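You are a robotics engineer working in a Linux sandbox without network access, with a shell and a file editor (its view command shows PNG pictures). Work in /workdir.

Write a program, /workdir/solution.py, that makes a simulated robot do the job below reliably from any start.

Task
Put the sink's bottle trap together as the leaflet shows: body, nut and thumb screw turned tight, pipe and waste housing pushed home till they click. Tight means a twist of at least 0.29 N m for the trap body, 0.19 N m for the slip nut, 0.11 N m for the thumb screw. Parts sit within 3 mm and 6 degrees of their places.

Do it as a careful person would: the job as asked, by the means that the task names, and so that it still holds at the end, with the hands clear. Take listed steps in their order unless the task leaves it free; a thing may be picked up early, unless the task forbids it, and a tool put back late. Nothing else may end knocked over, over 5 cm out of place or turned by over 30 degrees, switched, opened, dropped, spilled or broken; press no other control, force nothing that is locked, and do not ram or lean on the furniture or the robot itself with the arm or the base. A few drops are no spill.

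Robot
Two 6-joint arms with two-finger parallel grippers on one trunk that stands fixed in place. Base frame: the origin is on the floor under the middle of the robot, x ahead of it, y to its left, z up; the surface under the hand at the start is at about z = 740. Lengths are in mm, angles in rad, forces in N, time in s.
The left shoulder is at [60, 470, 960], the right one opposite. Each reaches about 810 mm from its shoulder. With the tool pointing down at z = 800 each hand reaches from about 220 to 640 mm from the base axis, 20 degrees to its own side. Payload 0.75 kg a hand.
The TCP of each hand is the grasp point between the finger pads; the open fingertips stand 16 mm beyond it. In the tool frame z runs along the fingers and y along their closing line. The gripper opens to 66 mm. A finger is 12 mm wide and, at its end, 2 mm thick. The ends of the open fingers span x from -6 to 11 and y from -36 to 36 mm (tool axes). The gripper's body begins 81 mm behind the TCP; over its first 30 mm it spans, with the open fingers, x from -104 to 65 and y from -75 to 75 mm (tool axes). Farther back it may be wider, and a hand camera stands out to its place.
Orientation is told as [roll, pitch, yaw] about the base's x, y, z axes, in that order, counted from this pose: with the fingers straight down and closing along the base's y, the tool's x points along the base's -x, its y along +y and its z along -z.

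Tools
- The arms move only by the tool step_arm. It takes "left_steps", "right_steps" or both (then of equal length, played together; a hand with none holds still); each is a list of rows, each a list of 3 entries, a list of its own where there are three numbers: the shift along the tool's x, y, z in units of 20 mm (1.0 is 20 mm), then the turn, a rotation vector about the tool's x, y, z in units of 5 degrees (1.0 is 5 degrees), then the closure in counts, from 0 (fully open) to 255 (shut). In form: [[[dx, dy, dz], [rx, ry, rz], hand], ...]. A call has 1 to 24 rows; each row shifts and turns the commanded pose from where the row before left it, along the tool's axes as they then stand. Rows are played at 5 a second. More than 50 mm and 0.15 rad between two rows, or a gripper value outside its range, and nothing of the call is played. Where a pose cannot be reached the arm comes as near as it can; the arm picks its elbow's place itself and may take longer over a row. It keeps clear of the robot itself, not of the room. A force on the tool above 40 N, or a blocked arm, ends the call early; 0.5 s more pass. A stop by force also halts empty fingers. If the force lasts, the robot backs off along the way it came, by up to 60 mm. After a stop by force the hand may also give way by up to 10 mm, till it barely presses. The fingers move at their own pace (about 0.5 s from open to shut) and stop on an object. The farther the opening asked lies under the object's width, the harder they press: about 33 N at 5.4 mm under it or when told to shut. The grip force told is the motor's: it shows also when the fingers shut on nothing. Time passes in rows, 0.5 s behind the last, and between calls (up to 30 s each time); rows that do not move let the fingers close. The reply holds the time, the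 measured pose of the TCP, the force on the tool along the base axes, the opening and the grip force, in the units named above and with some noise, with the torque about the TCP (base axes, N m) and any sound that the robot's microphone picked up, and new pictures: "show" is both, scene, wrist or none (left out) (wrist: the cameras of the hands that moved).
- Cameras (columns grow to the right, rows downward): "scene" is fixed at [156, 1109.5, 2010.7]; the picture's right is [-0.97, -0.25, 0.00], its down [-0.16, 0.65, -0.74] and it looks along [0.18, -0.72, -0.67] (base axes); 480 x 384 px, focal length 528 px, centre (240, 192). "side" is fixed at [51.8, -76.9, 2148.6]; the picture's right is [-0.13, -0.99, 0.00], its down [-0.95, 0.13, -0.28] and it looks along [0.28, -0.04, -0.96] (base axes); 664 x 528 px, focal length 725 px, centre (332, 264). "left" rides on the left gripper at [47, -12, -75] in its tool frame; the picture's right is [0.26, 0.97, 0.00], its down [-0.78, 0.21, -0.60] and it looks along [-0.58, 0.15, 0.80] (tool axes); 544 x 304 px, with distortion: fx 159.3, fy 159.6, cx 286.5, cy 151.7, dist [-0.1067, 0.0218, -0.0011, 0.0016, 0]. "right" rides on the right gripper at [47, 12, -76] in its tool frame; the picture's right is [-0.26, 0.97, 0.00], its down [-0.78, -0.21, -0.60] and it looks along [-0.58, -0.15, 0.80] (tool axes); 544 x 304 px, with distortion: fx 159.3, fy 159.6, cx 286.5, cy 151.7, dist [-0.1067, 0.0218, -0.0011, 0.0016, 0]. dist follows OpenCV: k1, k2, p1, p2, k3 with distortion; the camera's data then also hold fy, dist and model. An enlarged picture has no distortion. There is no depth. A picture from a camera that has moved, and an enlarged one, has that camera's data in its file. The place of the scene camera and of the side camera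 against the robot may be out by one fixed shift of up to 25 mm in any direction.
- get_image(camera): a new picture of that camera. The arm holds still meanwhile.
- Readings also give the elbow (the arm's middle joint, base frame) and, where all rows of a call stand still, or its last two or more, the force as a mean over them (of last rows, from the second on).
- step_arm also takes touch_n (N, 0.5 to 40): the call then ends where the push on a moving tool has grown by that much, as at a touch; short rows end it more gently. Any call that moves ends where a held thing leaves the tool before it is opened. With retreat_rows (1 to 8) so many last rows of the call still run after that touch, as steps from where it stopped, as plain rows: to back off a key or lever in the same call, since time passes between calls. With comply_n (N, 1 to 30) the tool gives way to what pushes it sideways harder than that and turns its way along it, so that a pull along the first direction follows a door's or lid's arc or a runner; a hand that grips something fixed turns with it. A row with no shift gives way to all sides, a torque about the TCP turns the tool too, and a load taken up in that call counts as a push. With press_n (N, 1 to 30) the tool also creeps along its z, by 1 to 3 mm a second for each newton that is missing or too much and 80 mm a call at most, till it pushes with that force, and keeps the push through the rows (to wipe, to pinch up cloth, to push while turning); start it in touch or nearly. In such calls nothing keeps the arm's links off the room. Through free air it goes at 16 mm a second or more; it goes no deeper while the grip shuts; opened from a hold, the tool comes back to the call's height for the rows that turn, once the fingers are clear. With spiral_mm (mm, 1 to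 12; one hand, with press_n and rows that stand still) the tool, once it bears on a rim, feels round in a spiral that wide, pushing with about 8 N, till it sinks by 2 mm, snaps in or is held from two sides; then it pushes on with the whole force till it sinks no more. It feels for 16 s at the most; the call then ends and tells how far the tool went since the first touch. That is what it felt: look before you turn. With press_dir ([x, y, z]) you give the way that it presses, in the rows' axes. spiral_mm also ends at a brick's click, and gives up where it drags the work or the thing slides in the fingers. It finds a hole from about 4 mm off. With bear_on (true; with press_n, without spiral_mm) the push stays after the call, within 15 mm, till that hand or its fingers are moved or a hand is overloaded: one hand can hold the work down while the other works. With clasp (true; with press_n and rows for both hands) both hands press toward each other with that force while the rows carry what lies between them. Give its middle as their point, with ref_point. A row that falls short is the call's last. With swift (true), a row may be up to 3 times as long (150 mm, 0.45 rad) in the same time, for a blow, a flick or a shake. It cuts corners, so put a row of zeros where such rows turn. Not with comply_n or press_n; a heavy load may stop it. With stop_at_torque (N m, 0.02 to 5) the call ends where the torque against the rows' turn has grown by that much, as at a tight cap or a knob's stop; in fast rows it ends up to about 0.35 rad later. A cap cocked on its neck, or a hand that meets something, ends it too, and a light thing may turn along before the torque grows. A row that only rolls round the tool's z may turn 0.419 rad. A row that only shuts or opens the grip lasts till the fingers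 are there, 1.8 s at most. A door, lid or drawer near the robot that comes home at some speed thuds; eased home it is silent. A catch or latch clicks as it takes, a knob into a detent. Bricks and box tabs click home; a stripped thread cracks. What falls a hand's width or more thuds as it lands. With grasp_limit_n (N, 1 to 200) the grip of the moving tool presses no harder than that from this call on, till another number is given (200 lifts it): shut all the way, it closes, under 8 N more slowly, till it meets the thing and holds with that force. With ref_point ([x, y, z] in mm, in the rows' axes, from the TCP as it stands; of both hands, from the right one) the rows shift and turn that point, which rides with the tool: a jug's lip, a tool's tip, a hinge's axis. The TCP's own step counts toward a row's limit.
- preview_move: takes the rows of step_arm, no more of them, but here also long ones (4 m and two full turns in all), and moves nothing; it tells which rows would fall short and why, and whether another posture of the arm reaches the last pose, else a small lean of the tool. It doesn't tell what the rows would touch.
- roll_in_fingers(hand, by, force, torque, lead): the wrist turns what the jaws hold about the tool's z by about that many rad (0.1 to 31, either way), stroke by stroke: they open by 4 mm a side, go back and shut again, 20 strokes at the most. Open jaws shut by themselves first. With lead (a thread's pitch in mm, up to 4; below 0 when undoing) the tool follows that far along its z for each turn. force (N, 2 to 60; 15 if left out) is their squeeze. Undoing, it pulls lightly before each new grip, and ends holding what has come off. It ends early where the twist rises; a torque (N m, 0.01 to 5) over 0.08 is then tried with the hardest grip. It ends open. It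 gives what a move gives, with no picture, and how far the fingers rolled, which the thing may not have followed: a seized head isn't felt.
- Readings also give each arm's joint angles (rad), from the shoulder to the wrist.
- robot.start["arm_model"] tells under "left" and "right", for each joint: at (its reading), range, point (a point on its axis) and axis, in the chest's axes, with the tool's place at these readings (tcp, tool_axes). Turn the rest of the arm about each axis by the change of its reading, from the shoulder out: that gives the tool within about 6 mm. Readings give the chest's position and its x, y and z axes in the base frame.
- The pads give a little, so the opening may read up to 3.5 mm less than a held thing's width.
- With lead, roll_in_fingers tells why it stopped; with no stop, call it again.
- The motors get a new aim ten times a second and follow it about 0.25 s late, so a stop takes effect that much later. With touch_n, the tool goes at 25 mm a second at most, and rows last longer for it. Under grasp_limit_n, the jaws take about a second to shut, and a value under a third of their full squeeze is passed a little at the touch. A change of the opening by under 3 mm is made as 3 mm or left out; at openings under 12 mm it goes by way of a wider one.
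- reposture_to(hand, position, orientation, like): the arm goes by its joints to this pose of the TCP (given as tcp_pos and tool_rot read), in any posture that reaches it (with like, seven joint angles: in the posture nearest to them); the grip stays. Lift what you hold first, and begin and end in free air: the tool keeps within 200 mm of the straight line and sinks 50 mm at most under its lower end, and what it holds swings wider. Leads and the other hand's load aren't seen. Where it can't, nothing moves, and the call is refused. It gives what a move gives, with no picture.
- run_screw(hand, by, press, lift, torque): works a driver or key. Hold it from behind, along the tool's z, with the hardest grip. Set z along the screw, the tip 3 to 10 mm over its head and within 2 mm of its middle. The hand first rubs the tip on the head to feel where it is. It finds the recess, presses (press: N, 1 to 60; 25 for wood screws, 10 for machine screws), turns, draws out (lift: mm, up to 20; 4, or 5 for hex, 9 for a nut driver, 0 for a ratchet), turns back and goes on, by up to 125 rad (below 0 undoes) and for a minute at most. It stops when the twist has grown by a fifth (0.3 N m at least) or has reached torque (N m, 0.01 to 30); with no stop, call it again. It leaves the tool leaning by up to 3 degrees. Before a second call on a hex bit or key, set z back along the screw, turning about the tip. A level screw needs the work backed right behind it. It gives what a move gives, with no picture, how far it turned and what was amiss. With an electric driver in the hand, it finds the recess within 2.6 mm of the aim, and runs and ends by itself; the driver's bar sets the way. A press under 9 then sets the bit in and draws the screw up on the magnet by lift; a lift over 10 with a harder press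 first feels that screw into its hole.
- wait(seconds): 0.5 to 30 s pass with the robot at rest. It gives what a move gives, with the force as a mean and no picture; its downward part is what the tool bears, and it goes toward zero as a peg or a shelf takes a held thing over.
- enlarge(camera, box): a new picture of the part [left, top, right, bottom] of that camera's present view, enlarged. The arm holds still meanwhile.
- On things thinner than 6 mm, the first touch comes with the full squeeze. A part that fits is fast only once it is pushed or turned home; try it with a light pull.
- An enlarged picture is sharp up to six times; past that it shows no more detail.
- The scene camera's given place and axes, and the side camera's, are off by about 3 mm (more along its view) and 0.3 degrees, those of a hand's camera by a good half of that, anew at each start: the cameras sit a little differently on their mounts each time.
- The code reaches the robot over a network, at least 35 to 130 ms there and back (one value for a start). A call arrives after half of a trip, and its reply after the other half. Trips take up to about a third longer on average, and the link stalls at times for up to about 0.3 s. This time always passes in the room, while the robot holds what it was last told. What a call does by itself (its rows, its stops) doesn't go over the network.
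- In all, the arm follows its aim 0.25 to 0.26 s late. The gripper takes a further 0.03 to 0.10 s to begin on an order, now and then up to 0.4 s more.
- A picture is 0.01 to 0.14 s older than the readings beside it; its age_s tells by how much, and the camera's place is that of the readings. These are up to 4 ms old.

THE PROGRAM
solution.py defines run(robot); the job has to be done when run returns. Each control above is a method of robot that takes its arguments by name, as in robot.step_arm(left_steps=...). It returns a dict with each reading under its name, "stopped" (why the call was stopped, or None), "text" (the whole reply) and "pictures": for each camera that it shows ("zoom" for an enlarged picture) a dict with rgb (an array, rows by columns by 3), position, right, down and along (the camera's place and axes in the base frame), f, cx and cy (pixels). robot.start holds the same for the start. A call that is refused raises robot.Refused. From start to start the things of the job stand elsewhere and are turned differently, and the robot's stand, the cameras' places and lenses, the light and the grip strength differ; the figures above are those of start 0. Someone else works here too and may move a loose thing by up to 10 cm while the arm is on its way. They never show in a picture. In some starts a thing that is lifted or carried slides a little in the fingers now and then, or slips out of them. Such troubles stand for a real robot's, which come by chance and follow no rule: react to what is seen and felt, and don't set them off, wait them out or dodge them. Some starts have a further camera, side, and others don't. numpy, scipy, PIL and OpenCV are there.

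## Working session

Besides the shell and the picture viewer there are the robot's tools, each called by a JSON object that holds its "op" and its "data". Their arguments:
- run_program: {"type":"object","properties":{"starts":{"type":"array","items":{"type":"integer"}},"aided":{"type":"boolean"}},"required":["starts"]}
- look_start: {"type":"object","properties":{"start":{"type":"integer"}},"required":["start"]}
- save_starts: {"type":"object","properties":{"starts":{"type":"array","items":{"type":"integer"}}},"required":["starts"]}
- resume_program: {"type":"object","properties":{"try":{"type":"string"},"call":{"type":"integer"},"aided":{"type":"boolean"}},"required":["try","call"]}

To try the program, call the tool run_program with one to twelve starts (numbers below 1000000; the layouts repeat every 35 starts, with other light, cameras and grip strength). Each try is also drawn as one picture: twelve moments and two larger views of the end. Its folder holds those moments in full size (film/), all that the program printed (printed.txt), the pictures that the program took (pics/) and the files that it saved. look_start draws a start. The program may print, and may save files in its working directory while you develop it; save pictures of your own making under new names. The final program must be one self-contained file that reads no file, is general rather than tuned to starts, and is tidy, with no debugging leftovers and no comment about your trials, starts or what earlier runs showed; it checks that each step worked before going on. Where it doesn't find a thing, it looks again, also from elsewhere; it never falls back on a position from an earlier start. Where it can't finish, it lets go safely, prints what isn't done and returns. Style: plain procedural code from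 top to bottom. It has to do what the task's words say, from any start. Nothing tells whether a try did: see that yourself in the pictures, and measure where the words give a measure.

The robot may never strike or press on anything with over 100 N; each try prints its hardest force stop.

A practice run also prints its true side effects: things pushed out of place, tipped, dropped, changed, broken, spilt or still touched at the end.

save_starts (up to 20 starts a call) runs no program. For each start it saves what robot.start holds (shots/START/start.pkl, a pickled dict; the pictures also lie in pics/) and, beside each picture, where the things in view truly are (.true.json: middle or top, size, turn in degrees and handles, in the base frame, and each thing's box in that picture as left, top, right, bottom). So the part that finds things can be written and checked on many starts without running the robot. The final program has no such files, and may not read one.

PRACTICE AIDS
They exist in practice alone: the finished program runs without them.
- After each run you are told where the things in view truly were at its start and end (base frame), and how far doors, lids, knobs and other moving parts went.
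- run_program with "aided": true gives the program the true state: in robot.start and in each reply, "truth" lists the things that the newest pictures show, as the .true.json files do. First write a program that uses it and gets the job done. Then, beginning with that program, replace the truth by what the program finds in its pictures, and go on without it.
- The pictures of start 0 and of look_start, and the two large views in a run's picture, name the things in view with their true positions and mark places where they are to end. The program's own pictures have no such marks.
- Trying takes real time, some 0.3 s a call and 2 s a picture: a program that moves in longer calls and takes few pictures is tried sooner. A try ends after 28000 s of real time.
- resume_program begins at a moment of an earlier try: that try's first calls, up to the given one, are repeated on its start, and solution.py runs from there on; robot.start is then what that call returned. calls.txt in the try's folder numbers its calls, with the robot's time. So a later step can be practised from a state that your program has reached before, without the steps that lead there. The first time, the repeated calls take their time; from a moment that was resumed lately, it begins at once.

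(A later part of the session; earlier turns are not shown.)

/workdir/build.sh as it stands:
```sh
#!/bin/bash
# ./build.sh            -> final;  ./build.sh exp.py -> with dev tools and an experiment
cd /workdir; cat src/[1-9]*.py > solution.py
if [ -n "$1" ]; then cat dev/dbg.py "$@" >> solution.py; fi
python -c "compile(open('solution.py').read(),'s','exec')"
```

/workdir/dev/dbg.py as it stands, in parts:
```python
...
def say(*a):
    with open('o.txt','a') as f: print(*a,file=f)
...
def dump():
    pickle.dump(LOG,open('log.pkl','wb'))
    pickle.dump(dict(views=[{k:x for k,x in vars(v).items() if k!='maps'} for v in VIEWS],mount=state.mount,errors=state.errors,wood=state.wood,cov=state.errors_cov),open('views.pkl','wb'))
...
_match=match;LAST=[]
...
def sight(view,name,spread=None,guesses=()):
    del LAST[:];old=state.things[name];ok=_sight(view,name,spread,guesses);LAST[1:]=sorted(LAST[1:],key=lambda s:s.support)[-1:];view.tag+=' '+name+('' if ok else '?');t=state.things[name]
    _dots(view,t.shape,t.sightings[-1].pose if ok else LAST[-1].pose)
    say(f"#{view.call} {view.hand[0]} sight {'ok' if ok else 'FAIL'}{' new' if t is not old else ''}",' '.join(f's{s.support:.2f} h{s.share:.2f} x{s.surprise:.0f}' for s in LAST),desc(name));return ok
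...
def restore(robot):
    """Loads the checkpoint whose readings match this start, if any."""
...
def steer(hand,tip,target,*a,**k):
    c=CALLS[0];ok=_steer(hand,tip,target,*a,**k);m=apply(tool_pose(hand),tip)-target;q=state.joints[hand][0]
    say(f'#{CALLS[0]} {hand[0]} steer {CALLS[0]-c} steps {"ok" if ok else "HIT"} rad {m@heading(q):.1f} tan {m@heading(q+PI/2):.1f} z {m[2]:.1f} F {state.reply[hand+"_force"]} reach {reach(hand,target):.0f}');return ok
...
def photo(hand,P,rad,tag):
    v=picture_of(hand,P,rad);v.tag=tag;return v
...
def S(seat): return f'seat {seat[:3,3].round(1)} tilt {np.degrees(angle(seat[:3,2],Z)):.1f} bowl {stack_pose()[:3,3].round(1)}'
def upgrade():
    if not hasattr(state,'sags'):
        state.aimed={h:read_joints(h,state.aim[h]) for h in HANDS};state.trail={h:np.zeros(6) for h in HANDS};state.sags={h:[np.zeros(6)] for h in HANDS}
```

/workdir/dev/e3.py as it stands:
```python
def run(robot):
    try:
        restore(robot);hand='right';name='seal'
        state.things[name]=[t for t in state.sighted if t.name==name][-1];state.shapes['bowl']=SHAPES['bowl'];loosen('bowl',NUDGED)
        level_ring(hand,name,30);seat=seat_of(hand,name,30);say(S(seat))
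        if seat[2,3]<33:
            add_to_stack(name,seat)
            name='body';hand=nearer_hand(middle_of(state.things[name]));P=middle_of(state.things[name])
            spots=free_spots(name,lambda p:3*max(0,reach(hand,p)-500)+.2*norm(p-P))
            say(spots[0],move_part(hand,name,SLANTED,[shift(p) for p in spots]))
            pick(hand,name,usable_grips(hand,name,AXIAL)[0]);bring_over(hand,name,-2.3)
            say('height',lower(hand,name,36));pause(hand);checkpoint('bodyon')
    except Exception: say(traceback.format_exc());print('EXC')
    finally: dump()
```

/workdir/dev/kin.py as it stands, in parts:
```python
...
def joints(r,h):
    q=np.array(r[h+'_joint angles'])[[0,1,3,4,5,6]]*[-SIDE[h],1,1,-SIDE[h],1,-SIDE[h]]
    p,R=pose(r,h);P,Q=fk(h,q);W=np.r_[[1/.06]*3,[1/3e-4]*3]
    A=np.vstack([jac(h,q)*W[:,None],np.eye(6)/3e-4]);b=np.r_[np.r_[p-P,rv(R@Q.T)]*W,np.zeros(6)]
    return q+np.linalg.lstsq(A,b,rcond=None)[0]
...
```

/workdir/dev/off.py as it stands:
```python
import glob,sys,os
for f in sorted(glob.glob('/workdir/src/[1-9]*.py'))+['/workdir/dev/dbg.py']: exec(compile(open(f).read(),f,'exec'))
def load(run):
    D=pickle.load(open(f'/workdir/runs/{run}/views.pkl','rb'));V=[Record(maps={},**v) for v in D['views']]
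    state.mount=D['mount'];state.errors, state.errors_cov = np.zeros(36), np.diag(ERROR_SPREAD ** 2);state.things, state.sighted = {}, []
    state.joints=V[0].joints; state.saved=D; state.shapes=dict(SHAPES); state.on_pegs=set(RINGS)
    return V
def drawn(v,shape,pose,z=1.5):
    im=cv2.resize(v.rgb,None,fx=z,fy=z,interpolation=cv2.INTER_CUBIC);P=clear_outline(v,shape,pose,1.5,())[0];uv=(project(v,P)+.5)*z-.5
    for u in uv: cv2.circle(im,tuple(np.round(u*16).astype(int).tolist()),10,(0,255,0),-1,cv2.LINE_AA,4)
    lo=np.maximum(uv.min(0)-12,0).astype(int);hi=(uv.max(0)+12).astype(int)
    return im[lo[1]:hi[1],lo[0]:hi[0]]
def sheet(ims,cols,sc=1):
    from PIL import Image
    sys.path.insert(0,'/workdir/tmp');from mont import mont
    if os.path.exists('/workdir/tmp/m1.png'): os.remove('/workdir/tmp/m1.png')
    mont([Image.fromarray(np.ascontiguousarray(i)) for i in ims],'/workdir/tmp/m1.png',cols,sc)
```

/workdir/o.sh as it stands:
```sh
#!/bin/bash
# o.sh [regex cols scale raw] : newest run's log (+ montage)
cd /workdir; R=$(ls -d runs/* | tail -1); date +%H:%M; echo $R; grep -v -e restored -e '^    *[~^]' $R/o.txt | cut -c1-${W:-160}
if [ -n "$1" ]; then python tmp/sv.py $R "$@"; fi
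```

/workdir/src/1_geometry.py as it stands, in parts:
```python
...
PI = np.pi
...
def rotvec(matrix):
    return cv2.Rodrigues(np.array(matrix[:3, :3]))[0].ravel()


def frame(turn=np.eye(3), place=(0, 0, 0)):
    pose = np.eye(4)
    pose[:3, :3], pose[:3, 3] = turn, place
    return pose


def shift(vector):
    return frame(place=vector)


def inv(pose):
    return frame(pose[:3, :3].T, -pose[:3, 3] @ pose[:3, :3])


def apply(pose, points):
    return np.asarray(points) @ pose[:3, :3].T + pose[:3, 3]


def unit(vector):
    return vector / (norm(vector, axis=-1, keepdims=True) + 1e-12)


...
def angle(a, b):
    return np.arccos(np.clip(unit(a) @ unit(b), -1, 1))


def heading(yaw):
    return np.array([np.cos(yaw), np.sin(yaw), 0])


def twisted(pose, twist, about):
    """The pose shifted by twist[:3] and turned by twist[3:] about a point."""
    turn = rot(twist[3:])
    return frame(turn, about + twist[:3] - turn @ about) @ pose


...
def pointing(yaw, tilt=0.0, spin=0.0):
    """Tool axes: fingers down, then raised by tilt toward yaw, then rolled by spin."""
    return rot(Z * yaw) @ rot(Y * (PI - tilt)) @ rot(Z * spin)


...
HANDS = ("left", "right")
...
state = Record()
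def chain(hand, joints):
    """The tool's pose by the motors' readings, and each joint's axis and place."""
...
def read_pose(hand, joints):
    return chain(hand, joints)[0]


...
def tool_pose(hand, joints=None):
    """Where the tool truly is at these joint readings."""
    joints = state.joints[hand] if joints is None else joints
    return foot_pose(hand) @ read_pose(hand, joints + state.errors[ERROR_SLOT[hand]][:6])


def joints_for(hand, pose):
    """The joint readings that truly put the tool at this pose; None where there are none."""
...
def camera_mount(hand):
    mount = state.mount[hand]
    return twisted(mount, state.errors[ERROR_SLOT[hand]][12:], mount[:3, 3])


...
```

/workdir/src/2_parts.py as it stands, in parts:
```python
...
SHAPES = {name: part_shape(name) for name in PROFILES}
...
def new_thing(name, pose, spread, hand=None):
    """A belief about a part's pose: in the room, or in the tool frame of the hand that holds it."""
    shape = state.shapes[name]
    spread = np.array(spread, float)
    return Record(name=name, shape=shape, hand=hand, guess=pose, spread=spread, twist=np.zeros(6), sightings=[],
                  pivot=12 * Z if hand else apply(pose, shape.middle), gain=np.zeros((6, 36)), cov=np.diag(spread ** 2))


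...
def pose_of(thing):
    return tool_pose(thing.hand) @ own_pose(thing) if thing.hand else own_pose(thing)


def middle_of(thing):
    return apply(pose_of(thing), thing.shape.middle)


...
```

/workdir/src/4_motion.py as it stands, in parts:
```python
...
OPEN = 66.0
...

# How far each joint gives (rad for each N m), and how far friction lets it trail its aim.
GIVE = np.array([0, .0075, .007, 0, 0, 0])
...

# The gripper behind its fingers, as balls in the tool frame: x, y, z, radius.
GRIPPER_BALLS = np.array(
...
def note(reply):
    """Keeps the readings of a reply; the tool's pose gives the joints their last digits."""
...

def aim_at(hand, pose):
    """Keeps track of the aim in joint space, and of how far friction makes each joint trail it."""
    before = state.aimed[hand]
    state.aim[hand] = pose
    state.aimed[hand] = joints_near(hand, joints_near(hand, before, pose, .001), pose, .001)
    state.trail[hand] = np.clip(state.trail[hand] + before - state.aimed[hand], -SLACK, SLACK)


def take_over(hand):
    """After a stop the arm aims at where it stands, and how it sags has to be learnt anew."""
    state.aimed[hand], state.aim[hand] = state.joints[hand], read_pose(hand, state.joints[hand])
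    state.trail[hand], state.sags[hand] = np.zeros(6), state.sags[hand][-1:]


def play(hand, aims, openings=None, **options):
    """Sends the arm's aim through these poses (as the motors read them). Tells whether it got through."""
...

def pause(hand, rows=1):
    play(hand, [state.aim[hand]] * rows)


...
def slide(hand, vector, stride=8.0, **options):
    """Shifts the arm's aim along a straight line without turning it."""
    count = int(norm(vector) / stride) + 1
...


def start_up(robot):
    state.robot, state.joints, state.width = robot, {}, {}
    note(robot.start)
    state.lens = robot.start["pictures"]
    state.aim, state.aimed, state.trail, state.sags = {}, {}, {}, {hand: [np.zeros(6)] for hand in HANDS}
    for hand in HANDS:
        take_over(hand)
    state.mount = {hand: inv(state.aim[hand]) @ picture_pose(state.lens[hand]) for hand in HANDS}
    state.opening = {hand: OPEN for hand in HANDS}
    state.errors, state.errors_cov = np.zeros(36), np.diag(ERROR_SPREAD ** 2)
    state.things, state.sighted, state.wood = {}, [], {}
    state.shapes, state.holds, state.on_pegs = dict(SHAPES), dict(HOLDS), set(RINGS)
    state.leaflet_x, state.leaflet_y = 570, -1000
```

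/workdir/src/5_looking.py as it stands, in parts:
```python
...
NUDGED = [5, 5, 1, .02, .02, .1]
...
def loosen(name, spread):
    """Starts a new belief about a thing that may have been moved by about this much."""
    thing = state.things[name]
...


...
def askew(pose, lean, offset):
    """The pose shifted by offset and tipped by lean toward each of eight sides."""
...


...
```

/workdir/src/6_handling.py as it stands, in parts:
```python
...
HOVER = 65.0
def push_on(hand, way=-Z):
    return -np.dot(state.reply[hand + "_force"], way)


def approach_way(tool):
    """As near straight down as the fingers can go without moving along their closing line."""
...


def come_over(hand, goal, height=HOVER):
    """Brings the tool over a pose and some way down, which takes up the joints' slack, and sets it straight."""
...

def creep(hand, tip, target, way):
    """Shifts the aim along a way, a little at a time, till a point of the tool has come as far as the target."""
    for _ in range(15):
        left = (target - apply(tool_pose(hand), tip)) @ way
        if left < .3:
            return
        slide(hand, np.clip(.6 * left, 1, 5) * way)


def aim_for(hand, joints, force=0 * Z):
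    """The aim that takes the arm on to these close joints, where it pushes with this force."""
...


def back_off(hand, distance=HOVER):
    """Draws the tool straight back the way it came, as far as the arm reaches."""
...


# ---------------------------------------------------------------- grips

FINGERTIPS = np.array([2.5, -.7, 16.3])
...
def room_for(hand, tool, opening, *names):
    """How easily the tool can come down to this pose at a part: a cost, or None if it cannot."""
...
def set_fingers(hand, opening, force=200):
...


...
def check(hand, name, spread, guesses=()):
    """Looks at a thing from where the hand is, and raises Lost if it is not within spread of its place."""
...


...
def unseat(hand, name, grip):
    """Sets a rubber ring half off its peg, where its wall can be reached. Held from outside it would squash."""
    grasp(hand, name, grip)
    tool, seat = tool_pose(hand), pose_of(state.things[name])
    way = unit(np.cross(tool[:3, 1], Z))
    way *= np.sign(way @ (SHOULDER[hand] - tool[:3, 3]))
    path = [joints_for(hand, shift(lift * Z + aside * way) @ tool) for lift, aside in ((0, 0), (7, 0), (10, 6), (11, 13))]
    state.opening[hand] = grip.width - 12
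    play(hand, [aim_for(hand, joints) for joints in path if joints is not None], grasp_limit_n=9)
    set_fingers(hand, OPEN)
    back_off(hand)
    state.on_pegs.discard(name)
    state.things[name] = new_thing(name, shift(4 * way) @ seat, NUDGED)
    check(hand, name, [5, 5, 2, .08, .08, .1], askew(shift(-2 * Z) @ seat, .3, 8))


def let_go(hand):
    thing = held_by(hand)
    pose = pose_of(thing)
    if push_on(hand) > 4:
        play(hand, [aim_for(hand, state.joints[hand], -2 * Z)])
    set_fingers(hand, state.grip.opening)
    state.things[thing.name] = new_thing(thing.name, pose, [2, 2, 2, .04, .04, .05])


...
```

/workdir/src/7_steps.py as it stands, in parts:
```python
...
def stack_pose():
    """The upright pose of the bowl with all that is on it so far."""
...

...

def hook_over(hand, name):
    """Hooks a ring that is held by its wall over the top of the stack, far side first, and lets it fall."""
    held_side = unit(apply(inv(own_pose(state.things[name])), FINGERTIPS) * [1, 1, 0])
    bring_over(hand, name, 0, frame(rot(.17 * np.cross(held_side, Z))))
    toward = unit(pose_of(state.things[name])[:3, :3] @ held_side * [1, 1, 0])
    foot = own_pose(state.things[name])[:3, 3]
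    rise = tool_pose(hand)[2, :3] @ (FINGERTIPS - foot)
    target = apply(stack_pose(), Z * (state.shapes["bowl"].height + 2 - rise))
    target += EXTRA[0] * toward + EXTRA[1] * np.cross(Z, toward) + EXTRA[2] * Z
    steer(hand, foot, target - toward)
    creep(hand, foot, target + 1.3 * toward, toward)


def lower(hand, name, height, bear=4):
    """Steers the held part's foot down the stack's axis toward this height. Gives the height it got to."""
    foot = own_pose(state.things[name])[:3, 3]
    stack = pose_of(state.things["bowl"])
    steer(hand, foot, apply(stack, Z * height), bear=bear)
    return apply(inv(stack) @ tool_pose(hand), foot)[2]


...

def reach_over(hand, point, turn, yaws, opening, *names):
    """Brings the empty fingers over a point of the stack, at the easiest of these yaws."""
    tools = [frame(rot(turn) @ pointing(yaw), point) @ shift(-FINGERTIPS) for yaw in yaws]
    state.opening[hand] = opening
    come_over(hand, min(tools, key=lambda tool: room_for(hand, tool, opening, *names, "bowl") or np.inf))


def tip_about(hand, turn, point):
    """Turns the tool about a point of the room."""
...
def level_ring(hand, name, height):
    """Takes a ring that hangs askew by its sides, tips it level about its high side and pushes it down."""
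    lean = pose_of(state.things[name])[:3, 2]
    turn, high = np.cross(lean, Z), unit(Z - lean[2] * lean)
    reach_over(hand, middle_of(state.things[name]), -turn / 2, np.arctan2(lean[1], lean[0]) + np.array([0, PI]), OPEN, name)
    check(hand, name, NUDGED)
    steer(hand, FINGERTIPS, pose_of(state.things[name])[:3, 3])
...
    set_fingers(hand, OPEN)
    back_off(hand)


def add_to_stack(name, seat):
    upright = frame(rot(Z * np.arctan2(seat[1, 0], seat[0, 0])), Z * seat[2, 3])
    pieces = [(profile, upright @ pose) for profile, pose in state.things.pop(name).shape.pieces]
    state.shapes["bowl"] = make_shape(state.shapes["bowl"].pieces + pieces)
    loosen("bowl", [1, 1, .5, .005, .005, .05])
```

```bash
cd /workdir && W=130 ./o.sh 'bowl seal' 2 1 raw; R=$(ls -d runs/*|tail -1); cut -c1-110 $R/moves.txt|sed -n '11,22p';cut -c1-110 $R/moves.txt|tail -7
```

```text
09:54
runs/042_start0
#214 r sight ok s0.81 h0.92 x0 s0.81 h0.92 x0 seal at [314.7  -5.5 789.1] tilt 13.7
#223 r steer 9 steps ok rad -0.8 tan -0.9 z -0.0 F [0.0, 1.8, 2.7] reach 530
#236 r steer 11 steps HIT rad 2.4 tan -0.1 z 1.5 F [2.5, 6.0, 12.2] reach 530
#239 r sight ok s0.75 h0.86 x0 s0.75 h0.86 x0 bowl at [314.1  -8.1 752.9] tilt 0.4
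#239 r sight ok new s0.83 h0.80 x86 s0.84 h0.79 x10 seal at [314.   -7.8 788.3] tilt 12.7
#241 r sight ok s0.77 h0.86 x0 s0.77 h0.86 x0 bowl at [314.   -8.  752.6] tilt 0.5
#241 r sight ok s0.82 h0.70 x0 s0.82 h0.70 x0 seal at [314.1  -7.9 788.6] tilt 12.8
seat [ 0.   0.1 36. ] tilt 12.8 bowl [314.1  -8.  752.6]
221  r 1 r530.1 t591.8 z809.1 F 3 2 2.7 Mz 0.03 w 66.0 0.0 q6 -1.35 lag 3 8 -16 -15 7 5 
222  r 1 r529.1 t591.8 z806.9 F 2 1 2.9 Mz 0.04 w 66.0 0.1 q6 -1.35 lag 2 5 -10 -15 5 4 
223  r 1 r528.8 t591.6 z805.1 F 2 1 2.7 Mz 0.06 w 66.0 0.1 q6 -1.35 lag 0 5 -9 -15 5 5 
224  r 3 r527.7 t591.6 z802.8 F -4 -1 3.9 Mz -0.02 w 56.5 6.5 q6 -1.35 lag 0 8 -8 -15 5 6 grasp_limit_n=8 
225  r 3 r527.7 t588.5 z802.4 F 10 -0 -2.0 Mz -0.07 w 56.5 6.8 q6 -1.56 lag 2 21 -6 -24 -7 14 
226  r 1 r526.7 t589.6 z802.5 F 5 0 -1.2 Mz -0.06 w 56.5 6.3 q6 -1.56 lag 4 18 -7 -20 2 12 
227  r 1 r527.3 t588.7 z802.6 F 5 0 -0.1 Mz -0.05 w 56.5 6.8 q6 -1.57 lag 5 14 -8 -20 2 14 
228  r 1 r528.0 t587.9 z802.6 F 4 1 0.9 Mz -0.05 w 56.5 6.8 q6 -1.57 lag 6 11 -9 -19 3 13 
229  r 1 r529.1 t587.0 z802.5 F 2 0 2.6 Mz -0.03 w 56.5 6.7 q6 -1.57 lag 5 8 -10 -18 1 11 
230  r 1 r529.4 t587.0 z802.0 F 3 1 5.0 Mz -0.03 w 56.5 6.1 q6 -1.57 lag 5 5 -10 -17 2 12 
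231  r 1 r529.4 t587.0 z801.9 F 0 0 6.5 Mz -0.08 w 56.5 6.2 q6 -1.57 lag 5 2 -10 -17 5 12 
232  r 1 r529.8 t586.9 z801.8 F -1 0 7.0 Mz -0.06 w 56.5 6.5 q6 -1.57 lag 5 -1 -11 -16 7 13 
233  r 1 r530.1 t586.9 z801.4 F -3 1 9.0 Mz -0.03 w 56.5 6.7 q6 -1.57 lag 5 -3 -14 -17 11 14 
234  r 1 r531.0 t586.8 z800.6 F 3 -0 9.6 Mz 0.0 w 56.5 7.0 q6 -1.58 lag 5 -4 -15 -17 7 13 
235  r 1 r530.9 t586.7 z798.9 F 4 1 9.1 Mz -0.01 w 56.5 7.8 q6 -1.58 lag 4 -6 -14 -15 3 10 
236  r 1 r531.0 t586.7 z798.4 F 6 1 12.2 Mz 0.0 w 56.5 6.6 q6 -1.58 lag 4 -7 -17 -14 5 11 
237  r 3 r527.0 t586.9 z789.9 F 1 1 2.4 Mz -0.11 w 66.0 0.1 q6 -1.58 lag 4 4 -6 -14 -2 8 grasp_limit_n=200 
238  r 12 r525.9 t586.7 z848.3 F -0 1 -3.1 Mz 0.03 w 66.0 0.1 q6 -1.56 lag 0 37 -1 -14 3 -4 
240  r 11 r500.5 t514.6 z864.5 F 11 -3 -4.3 Mz -0.03 w 66.0 0.0 q6 -2.05 lag 3 23 -9 -16 -7 7 
```

View /workdir/tmp/m1.png

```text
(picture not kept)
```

```bash
cd /workdir && python - <<'E'
s=open('src/7_steps.py').read()
a=s.index('    set_fingers(hand, 52, 8)');b=s.index('def add_to_stack')
s=s[:a]+'''    set_fingers(hand, 55.3, 8)
    pivot = middle_of(state.things[name]) + 25 * high
    tip = apply(inv(tool_pose(hand)), pivot)
    creep(hand, tip, pivot + Z, Z)
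    tip_about(hand, .6 * turn, pivot)
    creep(hand, tip, pivot + 1.5 * Z, Z)
    photo(hand,middle_of(state.things[name]),45,'a');say(apply(tool_pose(hand),tip)-pivot,high)
    creep(hand, tip, pivot + 3 * high, unit(high * [1, 1, 0]))
    photo(hand,middle_of(state.things[name]),45,'b');say(apply(tool_pose(hand),tip)-pivot)
    set_fingers(hand, OPEN)
    back_off(hand)


'''+s[b:]
open('src/7_steps.py','w').write(s)
E
./build.sh dev/e3.py
```

```text
(no output)
```

{"op": "resume_program", "data": {"try": "037_start0", "call": 209}}

```text
start 0: the program ran to its end; ended at 365 s after 41 calls; force stops 0; side effects: none; picture: runs/043_start0/film.png
truly, at the start (base frame, mm): trap bowl middle [441.0, -137.0, 773.0], turned -108.0 degrees; bowl seal middle [396.0, -16.0, 763.0], turned -90.0 degrees; pipe washer middle [396.0, 74.0, 765.0], turned -90.0 degrees; waste gasket middle [397.0, -276.0, 764.0], turned -90.0 degrees; waste strainer middle [350.0, -445.0, 758.0], turned -138.0 degrees; trap body middle [540.0, -26.0, 777.0], turned 26.0 degrees; slip nut middle [563.0, 165.0, 761.0], turned 123.0 degrees; inlet pipe middle [547.0, -156.0, 770.0], turned 149.0 degrees; waste housing middle [552.0, -381.0, 771.0], turned 104.0 degrees; thumb screw middle [532.0, -473.0, 764.0], turned -20.0 degrees; trap board middle [456.0, -146.0, 754.0], turned -90.0 degrees
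truly, at the end (base frame, mm): trap bowl middle [309.0, -8.0, 773.0], turned -127.0 degrees; bowl seal middle [308.0, -8.0, 790.0], turned -42.0 degrees; pipe washer middle [386.0, 67.0, 765.0], turned -89.0 degrees; waste gasket middle [392.0, -283.0, 764.0], turned -89.0 degrees; waste strainer middle [348.0, -452.0, 758.0], turned -137.0 degrees; trap body middle [533.0, -29.0, 777.0], turned 27.0 degrees; slip nut middle [552.0, 161.0, 761.0], turned 124.0 degrees; inlet pipe middle [541.0, -161.0, 770.0], turned 150.0 degrees; waste housing middle [549.0, -385.0, 771.0], turned 105.0 degrees; thumb screw middle [531.0, -476.0, 764.0], turned -19.0 degrees; trap board middle [450.0, -152.0, 754.0], turned -89.0 degrees
```

```bash
cd /workdir && W=130 ./o.sh 'bowl seal| [ab]$' 4 .8 raw|grep -v 'sight ok'; R=$(ls -d runs/*|tail -1); cut -c1-100 $R/moves.txt|sed -n '13,40p'
```

```text
09:58
runs/043_start0
#223 r steer 9 steps ok rad -0.3 tan -0.7 z -0.3 F [0.2, 2.7, 2.4] reach 530
[-5.19 -3.27  2.19] [ 0.76 -0.6   0.24]
[-1.71 -5.87  2.8 ]
seat [-0.2 -0.  36.3] tilt 13.1 bowl [307.4  -8.8 752.5]
223  r 1 r529.5 t591.9 z804.8 F 2 1 2.4 Mz 0.07 w 66.0 0.1 q6 -1.36 lag 1 8 -15 -13 8 -2 
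224  r 3 r529.1 t590.7 z802.8 F 7 0 5.3 Mz -0.06 w 56.5 6.9 q6 -1.35 lag 1 9 -10 -20 1 9 grasp_limit
225  r 1 r529.2 t590.8 z802.6 F 11 0 4.1 Mz 0.01 w 56.5 6.9 q6 -1.35 lag 1 10 -7 -19 -4 9 
226  r 1 r529.1 t590.8 z802.6 F 5 0 1.0 Mz 0.01 w 56.5 6.4 q6 -1.35 lag 1 12 -7 -19 -6 10 
227  r 1 r529.1 t590.8 z802.6 F 5 1 1.1 Mz -0.01 w 56.5 6.6 q6 -1.35 lag 1 14 -6 -19 -8 10 
228  r 1 r528.7 t591.0 z802.6 F 6 -0 0.3 Mz 0.0 w 56.5 6.6 q6 -1.35 lag 1 15 -5 -18 -8 10 
229  r 1 r528.5 t590.9 z802.6 F 5 1 0.5 Mz -0.05 w 56.5 6.9 q6 -1.35 lag 1 17 -5 -18 -10 10 
230  r 1 r528.0 t590.9 z802.8 F 4 1 -0.4 Mz -0.02 w 56.5 6.7 q6 -1.35 lag 1 18 -4 -18 -9 11 
231  r 1 r527.4 t590.9 z802.8 F 4 0 -0.5 Mz -0.01 w 56.5 6.6 q6 -1.35 lag 0 19 -3 -18 -9 11 
232  r 1 r527.3 t590.9 z802.8 F 8 1 -2.2 Mz -0.01 w 56.5 6.4 q6 -1.35 lag 0 21 -3 -17 -10 11 
233  r 1 r527.0 t590.8 z802.8 F 8 0 -2.5 Mz -0.04 w 56.5 7.0 q6 -1.35 lag 0 22 -1 -17 -12 10 
234  r 1 r525.9 t590.9 z803.0 F 6 0 -2.5 Mz -0.05 w 56.5 6.8 q6 -1.35 lag 0 22 1 -17 -10 10 
235  r 1 r525.4 t590.9 z802.9 F 9 0 -3.1 Mz -0.05 w 56.5 7.0 q6 -1.35 lag 0 24 1 -17 -9 11 
236  r 1 r525.4 t590.8 z803.1 F 10 1 -3.6 Mz -0.02 w 56.5 7.0 q6 -1.35 lag 0 25 2 -17 -11 11 
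237  r 1 r524.0 t590.7 z803.1 F 8 1 -2.8 Mz -0.04 w 56.5 7.1 q6 -1.35 lag 0 27 3 -17 -7 11 
238  r 1 r523.9 t590.7 z803.3 F 7 0 -3.0 Mz -0.06 w 56.5 6.2 q6 -1.35 lag 0 28 4 -17 -8 11 
239  r 1 r523.5 t590.7 z803.3 F 8 0 -4.4 Mz -0.06 w 56.5 6.8 q6 -1.35 lag 0 30 4 -17 -8 12 
240  r 3 r525.3 t591.6 z808.3 F 14 0 -4.1 Mz -0.06 w 56.5 7.0 q6 -1.46 lag 5 31 -4 -22 -6 17 
242  r 1 r525.0 t588.3 z808.6 F 15 -0 -3.5 Mz -0.03 w 56.5 6.6 q6 -1.46 lag 4 31 -4 -21 -6 16 
243  r 1 r524.7 t588.2 z808.9 F 14 0 -2.8 Mz -0.09 w 56.5 6.6 q6 -1.46 lag 6 30 -4 -21 -5 18 
244  r 1 r524.7 t587.1 z809.0 F 12 -0 -3.0 Mz -0.07 w 56.5 6.4 q6 -1.47 lag 6 30 -4 -21 -5 18 
246  r 3 r523.8 t586.8 z809.6 F 9 1 -3.2 Mz -0.05 w 66.0 0.0 q6 -1.47 lag 4 28 -3 -18 -1 14 grasp_li
247  r 12 r524.3 t587.0 z876.4 F -0 -0 -4.1 Mz 0.05 w 66.0 0.1 q6 -1.47 lag -1 33 3 -15 5 -1 
249  r 12 r495.6 t520.2 z864.0 F 10 -3 -4.1 Mz 0.04 w 66.0 0.0 q6 -2.07 lag 2 23 -7 -14 -5 3 
```

View /workdir/tmp/m1.png

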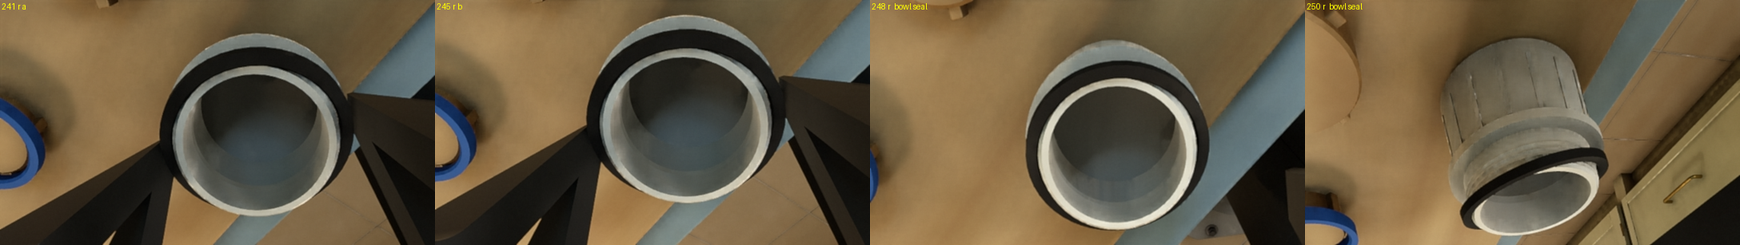

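```bash
cd /workdir && cat > tmp/f4.py <<'E'
exec(open('/workdir/dev/off.py').read())
d,c,T=pickle.load(open('runs/037_start0/cp_seal.pkl','rb'));vars(state).update(d);state.shapes['bowl']=SHAPES['bowl']
ims=[]
for R,B0 in (('040_start0',[310,-6,752.7]),('043_start0',[310,-8,752.7])):
    V=[Record(**v,maps={}) for v in pickle.load(open(f'runs/{R}/views.pkl','rb'))['views']]
    for v in V:
        cam=tool_pose('right',v.joints['right'])@camera_mount('right')
        b=max([_match(v,new_thing('bowl',p,[4,4,2,.05,.05,.1])) for p in [shift(B0)]+askew(shift(B0),.1,0)],key=lambda s:s.support);B=cam@b.pose;bt=new_thing('bowl',B,NUDGED)
        s=max([_match(v,new_thing('seal',p,[2,2,2,.05,.05,.1]),[bt]) for p in askew(B@shift(36*Z),.2,0)+askew(B@shift(40*Z),.08,0)+askew(B@shift(32*Z),.08,0)],key=lambda s:s.support);P=inv(B)@cam@s.pose;W=cam@s.pose
        print(R[:3],v.call,v.tag,f'bowl {b.support:.2f}',B[:3,3].round(1),(B[:2,2]*57).round(1),f'seal {s.support:.2f} z {P[2,3]:.1f} off',(B[:3,:2]@P[:2,3])[:2].round(1),'rel tilt',np.degrees(angle(P[:3,2],Z)).round(1),(W[:2,2]*57).round(1))
    ims.append(cv2.resize(V[-1].rgb[20:300,150:430],None,fx=2.2,fy=2.2,interpolation=cv2.INTER_CUBIC)[::-1,::-1])
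sheet(ims,2)
E
OMP_NUM_THREADS=1 python tmp/f4.py
```

```text
040 218  bowl bowl 0.72 [311.4  -5.6 753.2] [ 0.1 -0.2] seal 0.83 z 35.8 off [ 0.1 -0.3] rel tilt 12.3 [ -4.3 -11.5]
040 230 a bowl 0.75 [308.2 -10.7 756.1] [1.9 4.2] seal 0.81 z 35.7 off [ 0.1 -0.2] rel tilt 12.9 [-3.  -7.7]
040 232 b bowl 0.74 [308.7  -8.9 752.9] [-0.1  0.1] seal 0.81 z 35.6 off [ 0.3 -0.3] rel tilt 13.2 [ -3.3 -12.6]
040 234 c bowl 0.76 [309.3  -7.  753.6] [0.2 0.1] seal 0.87 z 31.3 off [0.7 0.8] rel tilt 5.2 [-1.8 -4.7]
040 236 d bowl 0.74 [308.3  -7.1 753.5] [0.2 0.1] seal 0.87 z 31.3 off [0.7 0.8] rel tilt 5.3 [-1.7 -4.8]
040 238  bowl seal bowl 0.71 [308.3  -7.  753.8] [0.3 0.2] seal 0.87 z 30.9 off [0.7 0.9] rel tilt 5.5 [-2.  -4.7]
040 240  bowl seal bowl 0.75 [308.1  -6.  752.3] [ 0.6 -0.5] seal 0.83 z 32.1 off [0.3 1. ] rel tilt 5.2 [-1.7 -5.2]
043 214  seal bowl 0.64 [314.5  -6.1 753.5] [1.  0.6] seal 0.81 z 35.3 off [-0.5  0.5] rel tilt 14.1 [-10.7   8. ]
043 241 a bowl 0.73 [305.7  -7.3 758.9] [ 6.7 -3.7] seal 0.79 z 35.4 off [-0.5  0.4] rel tilt 12.6 [-3.3  3.9]
043 245 b bowl 0.73 [309.1  -9.7 759.5] [ 6.7 -3.9] seal 0.80 z 35.4 off [-0.5  0.4] rel tilt 12.7 [-3.2  4. ]
043 248  bowl seal bowl 0.69 [307.4  -9.  753. ] [ 0.3 -0.1] seal 0.84 z 35.0 off [-0.6  0.4] rel tilt 13.1 [-9.9  7.7]
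043 250  bowl seal bowl 0.74 [307.5  -9.2 752.7] [0.2 0. ] seal 0.82 z 35.5 off [-1.1  1.4] rel tilt 13.3 [-10.3   7.9]
```

View /workdir/tmp/m1.png

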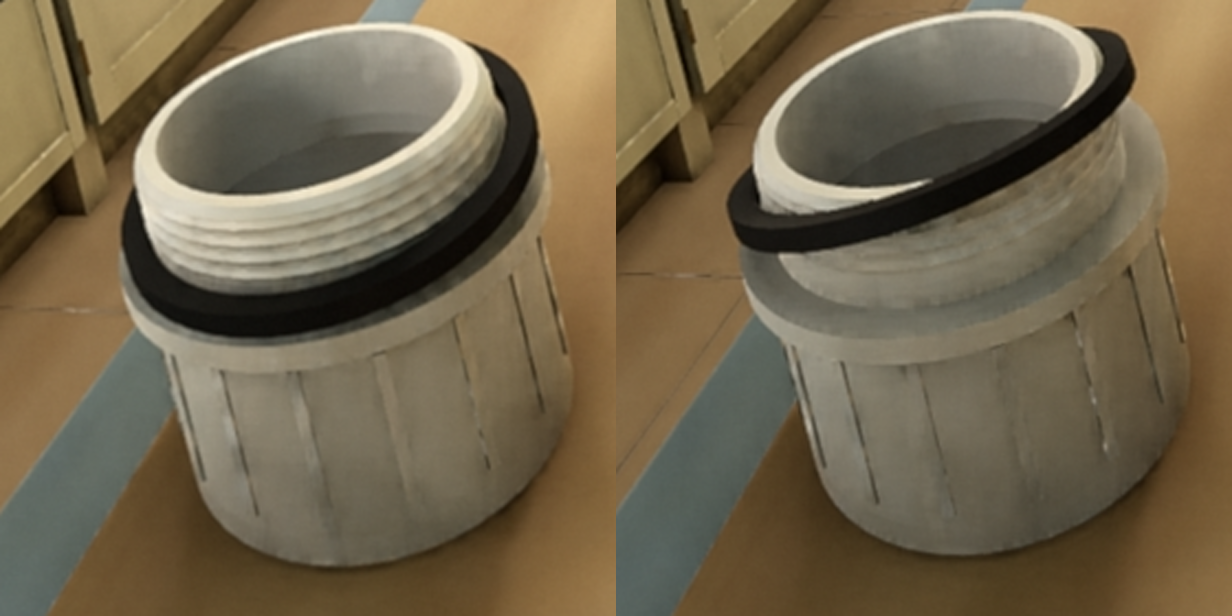

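```bash
cd /workdir && cat > dev/e4.py <<'E'
def rel(hand,name,tag):
    v=photo(hand,middle_of(state.things[name]),48,tag);sight(v,'bowl',[3,3,2,.05,.05,.1]);B=pose_of(state.things['bowl'])
    sight(v,name,[2,2,2,.05,.05,.1],askew(B@shift(33*Z),.1,0)+[B@shift(30*Z)]);say(tag,S(inv(B)@pose_of(state.things[name])),'tips',apply(inv(shift(B[:3,3]))@tool_pose(hand),FINGERTIPS).round(1))
def run(robot):
    try:
        restore(robot);hand='right';name='seal'
        state.things[name]=[t for t in state.sighted if t.name==name][-1];state.shapes['bowl']=SHAPES['bowl'];loosen('bowl',NUDGED)
        lean = pose_of(state.things[name])[:3, 2]
        reach_over(hand, middle_of(state.things[name])+8*Z, 0*Z, np.arctan2(lean[1], lean[0]) + np.array([-PI/2, PI/2]), 52.5, name)
        check(hand,'bowl',NUDGED)
        steer(hand,FINGERTIPS,apply(stack_pose(),45.5*Z));rel(hand,name,'a')
        for f in (4,12):
            play(hand,[state.aim[hand]]*8,press_n=f);take_over(hand);rel(hand,name,'b')
        pause(hand,2)
        back_off(hand);rel(hand,name,'b')
    except Exception: say(traceback.format_exc());print('EXC')
    finally: dump()
E
./build.sh dev/e4.py
```

```text
(no output)
```

{"op": "resume_program", "data": {"try": "037_start0", "call": 209}}

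```text
start 0: the program ran to its end; ended at 350 s after 21 calls; force stops 0; side effects: none; picture: runs/044_start0/film.png
truly, at the start (base frame, mm): trap bowl middle [441.0, -137.0, 773.0], turned -108.0 degrees; bowl seal middle [396.0, -16.0, 763.0], turned -90.0 degrees; pipe washer middle [396.0, 74.0, 765.0], turned -90.0 degrees; waste gasket middle [397.0, -276.0, 764.0], turned -90.0 degrees; waste strainer middle [350.0, -445.0, 758.0], turned -138.0 degrees; trap body middle [540.0, -26.0, 777.0], turned 26.0 degrees; slip nut middle [563.0, 165.0, 761.0], turned 123.0 degrees; inlet pipe middle [547.0, -156.0, 770.0], turned 149.0 degrees; waste housing middle [552.0, -381.0, 771.0], turned 104.0 degrees; thumb screw middle [532.0, -473.0, 764.0], turned -20.0 degrees; trap board middle [456.0, -146.0, 754.0], turned -90.0 degrees
truly, at the end (base frame, mm): trap bowl middle [314.0, -8.0, 773.0], turned -127.0 degrees; bowl seal middle [314.0, -7.0, 784.0], turned -41.0 degrees; pipe washer middle [386.0, 67.0, 765.0], turned -89.0 degrees; waste gasket middle [392.0, -283.0, 764.0], turned -89.0 degrees; trap body middle [533.0, -29.0, 777.0], turned 27.0 degrees; slip nut middle [552.0, 161.0, 761.0], turned 124.0 degrees; inlet pipe middle [541.0, -161.0, 770.0], turned 150.0 degrees; waste housing middle [549.0, -385.0, 771.0], turned 105.0 degrees; thumb screw middle [531.0, -476.0, 764.0], turned -19.0 degrees; trap board middle [450.0, -152.0, 754.0], turned -89.0 degrees
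```

```bash
cd /workdir && W=230 ./o.sh ' [ab] ' 4 .8 raw|grep -v 'sight ok'; R=$(ls -d runs/*|tail -1); cut -c1-100 $R/moves.txt|tail -6
```

```text
10:02
runs/044_start0
#222 r steer 9 steps ok rad -0.2 tan 0.1 z 0.2 F [1.3, 1.8, 3.4] reach 530
a seat [-0.3  0.1 36. ] tilt 14.0 bowl [315.   -5.7 753.1] tips [-0.8  0.2 45.2]
b seat [-0.3  0.1 35.8] tilt 13.6 bowl [315.   -5.6 753.3] tips [-0.2  0.3 43.5]
b seat [-0.2  1.1 29.5] tilt 0.5 bowl [315.6  -3.7 752.9] tips [ 0.8  0.4 31.8]
b seat [-0.1  1.  28.8] tilt 0.6 bowl [312.6  -8.6 753.2] tips [-0.7 -1.1 82.8]
221  r 1 r532.5 t588.4 z816.9 F 2 -1 3.3 Mz 0.07 w 52.8 0.0 q6 0.14 lag -4 1 -5 -15 -2 6 
222  r 1 r532.1 t588.3 z814.8 F 2 -0 3.4 Mz 0.04 w 52.8 0.0 q6 0.14 lag -4 0 -2 -15 -4 6 
224  r 8 r532.7 t587.9 z813.0 F -4 -1 7.2 Mz 0.03 w 53.0 0.4 q6 0.14 lag -4 3 -1 -18 -9 8 press_n=4 
226  r 8 r535.1 t587.7 z800.8 F -1 -1 11.3 Mz 0.02 w 53.0 0.6 q6 0.14 lag 0 22 3 -1 -33 2 press_n=12
228  r 2 r535.3 t587.9 z801.0 F -1 -0 11.1 Mz 0.05 w 53.0 0.5 q6 0.14 lag 0 0 0 1 -1 0 
229  r 12 r527.9 t588.5 z852.1 F -1 1 -4.8 Mz 0.02 w 52.8 0.1 q6 0.14 lag -1 45 18 1 -6 3 
```

View /workdir/tmp/m1.png

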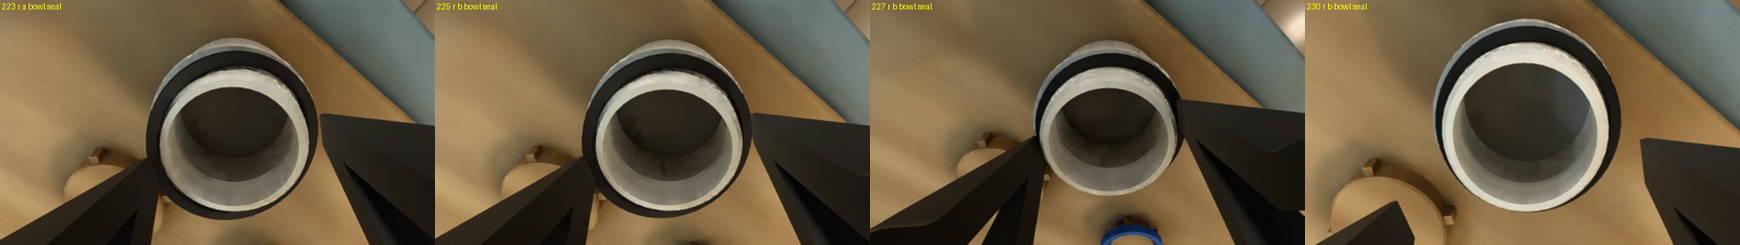

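```bash
cd /workdir && python - <<'E'
s=open('src/4_motion.py').read()
a=s.index('def aim_at');b=s.index('def pause')
s=s[:a]+'''def play(hand, aims, **options):
    """Sends the arm's aim through these poses (as the motors read them). Tells whether it got through."""
    rows, closure = [], int(round(255 * (1 - state.opening[hand] / OPEN)))
    for aim in aims:
        start = state.aim[hand]
        twist = np.r_[aim[:3, 3] - start[:3, 3], rotvec(aim @ inv(start))]
        count = int(max(norm(twist[:3]) / 49, norm(twist[3:]) / .147)) + 1
        for k in range(count):
            pose = twisted(start, twist * (k + 1) / count, start[:3, 3])
            step, state.aim[hand] = inv(state.aim[hand]) @ pose, pose
            rows.append([np.round(step[:3, 3] / 20, 6).tolist(), np.round(np.degrees(rotvec(step)) / 5, 6).tolist(), closure])
    for first in range(0, len(rows), 24):
        note(state.robot.step_arm(**{hand + "_steps": rows[first:first + 24]}, **options))
        if state.reply["stopped"]:
            state.aim[hand] = read_pose(hand, state.joints[hand])
            return False
    if "press_n" in options:  # The arm has moved its own aim along the tool.
        depth = (inv(state.aim[hand]) @ read_pose(hand, state.joints[hand]))[2, 3] + options["press_n"] / STIFFNESS
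        state.aim[hand] = state.aim[hand] @ shift(depth * Z)
    return True


'''+s[b:]
s=s.replace('''    state.aim, state.aimed, state.trail, state.sags = {}, {}, {}, {hand: [np.zeros(6)] for hand in HANDS}
    for hand in HANDS:
        take_over(hand)
''','''    state.aim = {hand: read_pose(hand, state.joints[hand]) for hand in HANDS}
''')
a=s.index('# How far each joint gives');b=s.index('# The gripper behind')
s=s[:a].rstrip()+"\nSTIFFNESS = 2.1  # N for each mm that an arm's aim lies beyond what it touches\n\n"+s[b:]
open('src/4_motion.py','w').write(s)
s=open('src/6_handling.py').read()
a=s.index('def creep');b=s.index('# ---------------------------------------------------------------- grips')
s=s[:a]+'''def creep(hand, tip, target, stride=4.0):
    """Shifts the aim, a little at a time, till a point of the tool has come as far as the target."""
    way = unit(target - apply(tool_pose(hand), tip))
    for _ in range(20):
        miss = target - apply(tool_pose(hand), tip)
        if miss @ way < .6:
            return
        slide(hand, .8 * (miss - (miss @ way) * way) + np.clip(miss @ way, 1, stride) * way, 20)


def press(hand, force, rows=8):
    """Pushes along the tool with this force, then eases off."""
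    play(hand, [state.aim[hand]] * rows, press_n=force)
    play(hand, [state.aim[hand]] * 4, press_n=1)


def take_weight(hand):
    """Winds the shoulder through its slack till it starts to lift. Lifting without this would swing the tool."""
    start = state.joints[hand][1]
    _, axes, places = chain(hand, state.joints[hand])
    for _ in range(12):
        turn = np.clip(.003 * (push_on(hand) + 3), .005, .02)
        play(hand, [twisted(state.aim[hand], np.r_[0, 0, 0, -turn * axes[1]], places[1])])
        if state.joints[hand][1] < start - .0015:
            return


def back_off(hand, distance=HOVER, narrow=14):
    """Draws the tool back the way it came, with care over the first `narrow` mm."""
    tip, way = apply(tool_pose(hand), FINGERTIPS), -approach_way(tool_pose(hand))
    take_weight(hand)
    creep(hand, FINGERTIPS, tip + narrow * way, 5)
    slide(hand, (distance - narrow) * way, 12)


'''+s[b:]
a=s.index('    path = [joints_for(hand, shift(lift * Z + aside');b=s.index('    set_fingers(hand, OPEN)\n    back_off(hand)\n    state.on_pegs')
s=s[:a]+'''    set_fingers(hand, grip.width - 7.5, 9)
    take_weight(hand)
    creep(hand, FINGERTIPS, apply(tool, FINGERTIPS) + 2 * Z)
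    play(hand, [shift(lift * Z + aside * way) @ state.aim[hand] for lift, aside in ((5, 2), (8, 8), (9, 15))])
'''+s[b:]
s=s.replace('''    if push_on(hand) > 4:
        play(hand, [aim_for(hand, state.joints[hand], -2 * Z)])
''','''    if push_on(hand) > 5:
        play(hand, [state.aim[hand]] * 3, press_n=1)
''')
open('src/6_handling.py','w').write(s)
s=open('dev/dbg.py').read()
s=s[:s.index('def upgrade')]+'''def upgrade(): pass
_back_off=back_off
def back_off(hand,*a,**k):
    c=len(LOG);p=apply(tool_pose(hand),FINGERTIPS);w=approach_way(tool_pose(hand));_back_off(hand,*a,**k);q=state.joints[hand][0]
    D=np.array([apply(tool_pose(hand,l['q']),FINGERTIPS)-p for l in LOG[c:]]);D-=np.outer(D@w,w)
    if np.abs(D[:-1]).max()>2: say(f'#{CALLS[0]} back_off rad',(D@heading(q)).round(1),'tan',np.abs(D[:-1]@heading(q+PI/2)).max().round(1))
'''
open('dev/dbg.py','w').write(s)
s=open('src/7_steps.py').read()
a=s.index('def hook_over');b=s.index('def lower');s=s[:a]+s[b:]
a=s.index('def reach_over');b=s.index('def add_to_stack')
s=s[:a]+'''def reach_over(hand, height, yaws, opening, *names):
    """Brings the empty fingertips down the stack's axis to a height, at the easiest of these yaws."""
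    tools = [frame(pointing(yaw), apply(stack_pose(), Z * height)) @ shift(-FINGERTIPS) for yaw in yaws]
    state.opening[hand] = opening
    come_over(hand, min(tools, key=lambda tool: room_for(hand, tool, opening, *names, "bowl") or np.inf))
    check(hand, "bowl", NUDGED)
    steer(hand, FINGERTIPS, apply(stack_pose(), Z * height))


def press_down(hand, name, opening):
    """Presses a ring home with both fingertips, one of them on its high side."""
    ring = state.things[name]
    lean, top = pose_of(ring)[:3, 2], apply(inv(stack_pose()) @ pose_of(ring), ring.shape.hull)[:, 2].max()
    reach_over(hand, top, np.arctan2(lean[1], lean[0]) + np.array([-PI / 2, PI / 2]), opening, name)
    press(hand, 14)
    back_off(hand)


'''+s[b:]
open('src/7_steps.py','w').write(s)
E
sed -i 's/level_ring(hand,name,30)/press_down(hand,name,52.5)/' dev/e3.py; ./build.sh dev/e3.py
```

```text
(no output)
```

{"op": "resume_program", "data": {"try": "038_start0", "call": 214}}

```text
start 0: the program ran to its end; ended at 365 s after 30 calls; force stops 0; side effects: none; picture: runs/045_start0/film.png
truly, at the start (base frame, mm): trap bowl middle [441.0, -137.0, 773.0], turned -108.0 degrees; bowl seal middle [396.0, -16.0, 763.0], turned -90.0 degrees; pipe washer middle [396.0, 74.0, 765.0], turned -90.0 degrees; waste gasket middle [397.0, -276.0, 764.0], turned -90.0 degrees; waste strainer middle [350.0, -445.0, 758.0], turned -138.0 degrees; trap body middle [540.0, -26.0, 777.0], turned 26.0 degrees; slip nut middle [563.0, 165.0, 761.0], turned 123.0 degrees; inlet pipe middle [547.0, -156.0, 770.0], turned 149.0 degrees; waste housing middle [552.0, -381.0, 771.0], turned 104.0 degrees; thumb screw middle [532.0, -473.0, 764.0], turned -20.0 degrees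; trap board middle [456.0, -146.0, 754.0], turned -90.0 degrees
truly, at the end (base frame, mm): trap bowl middle [319.0, 9.0, 773.0], turned -127.0 degrees; bowl seal middle [319.0, 8.0, 790.0], turned -40.0 degrees; pipe washer middle [386.0, 67.0, 765.0], turned -89.0 degrees; waste gasket middle [392.0, -283.0, 764.0], turned -89.0 degrees; waste strainer middle [348.0, -452.0, 758.0], turned -137.0 degrees; trap body middle [533.0, -29.0, 777.0], turned 27.0 degrees; slip nut middle [552.0, 161.0, 761.0], turned 124.0 degrees; inlet pipe middle [541.0, -161.0, 770.0], turned 150.0 degrees; waste housing middle [549.0, -385.0, 771.0], turned 105.0 degrees; thumb screw middle [531.0, -476.0, 764.0], turned -19.0 degrees; trap board middle [450.0, -152.0, 754.0], turned -89.0 degrees
```

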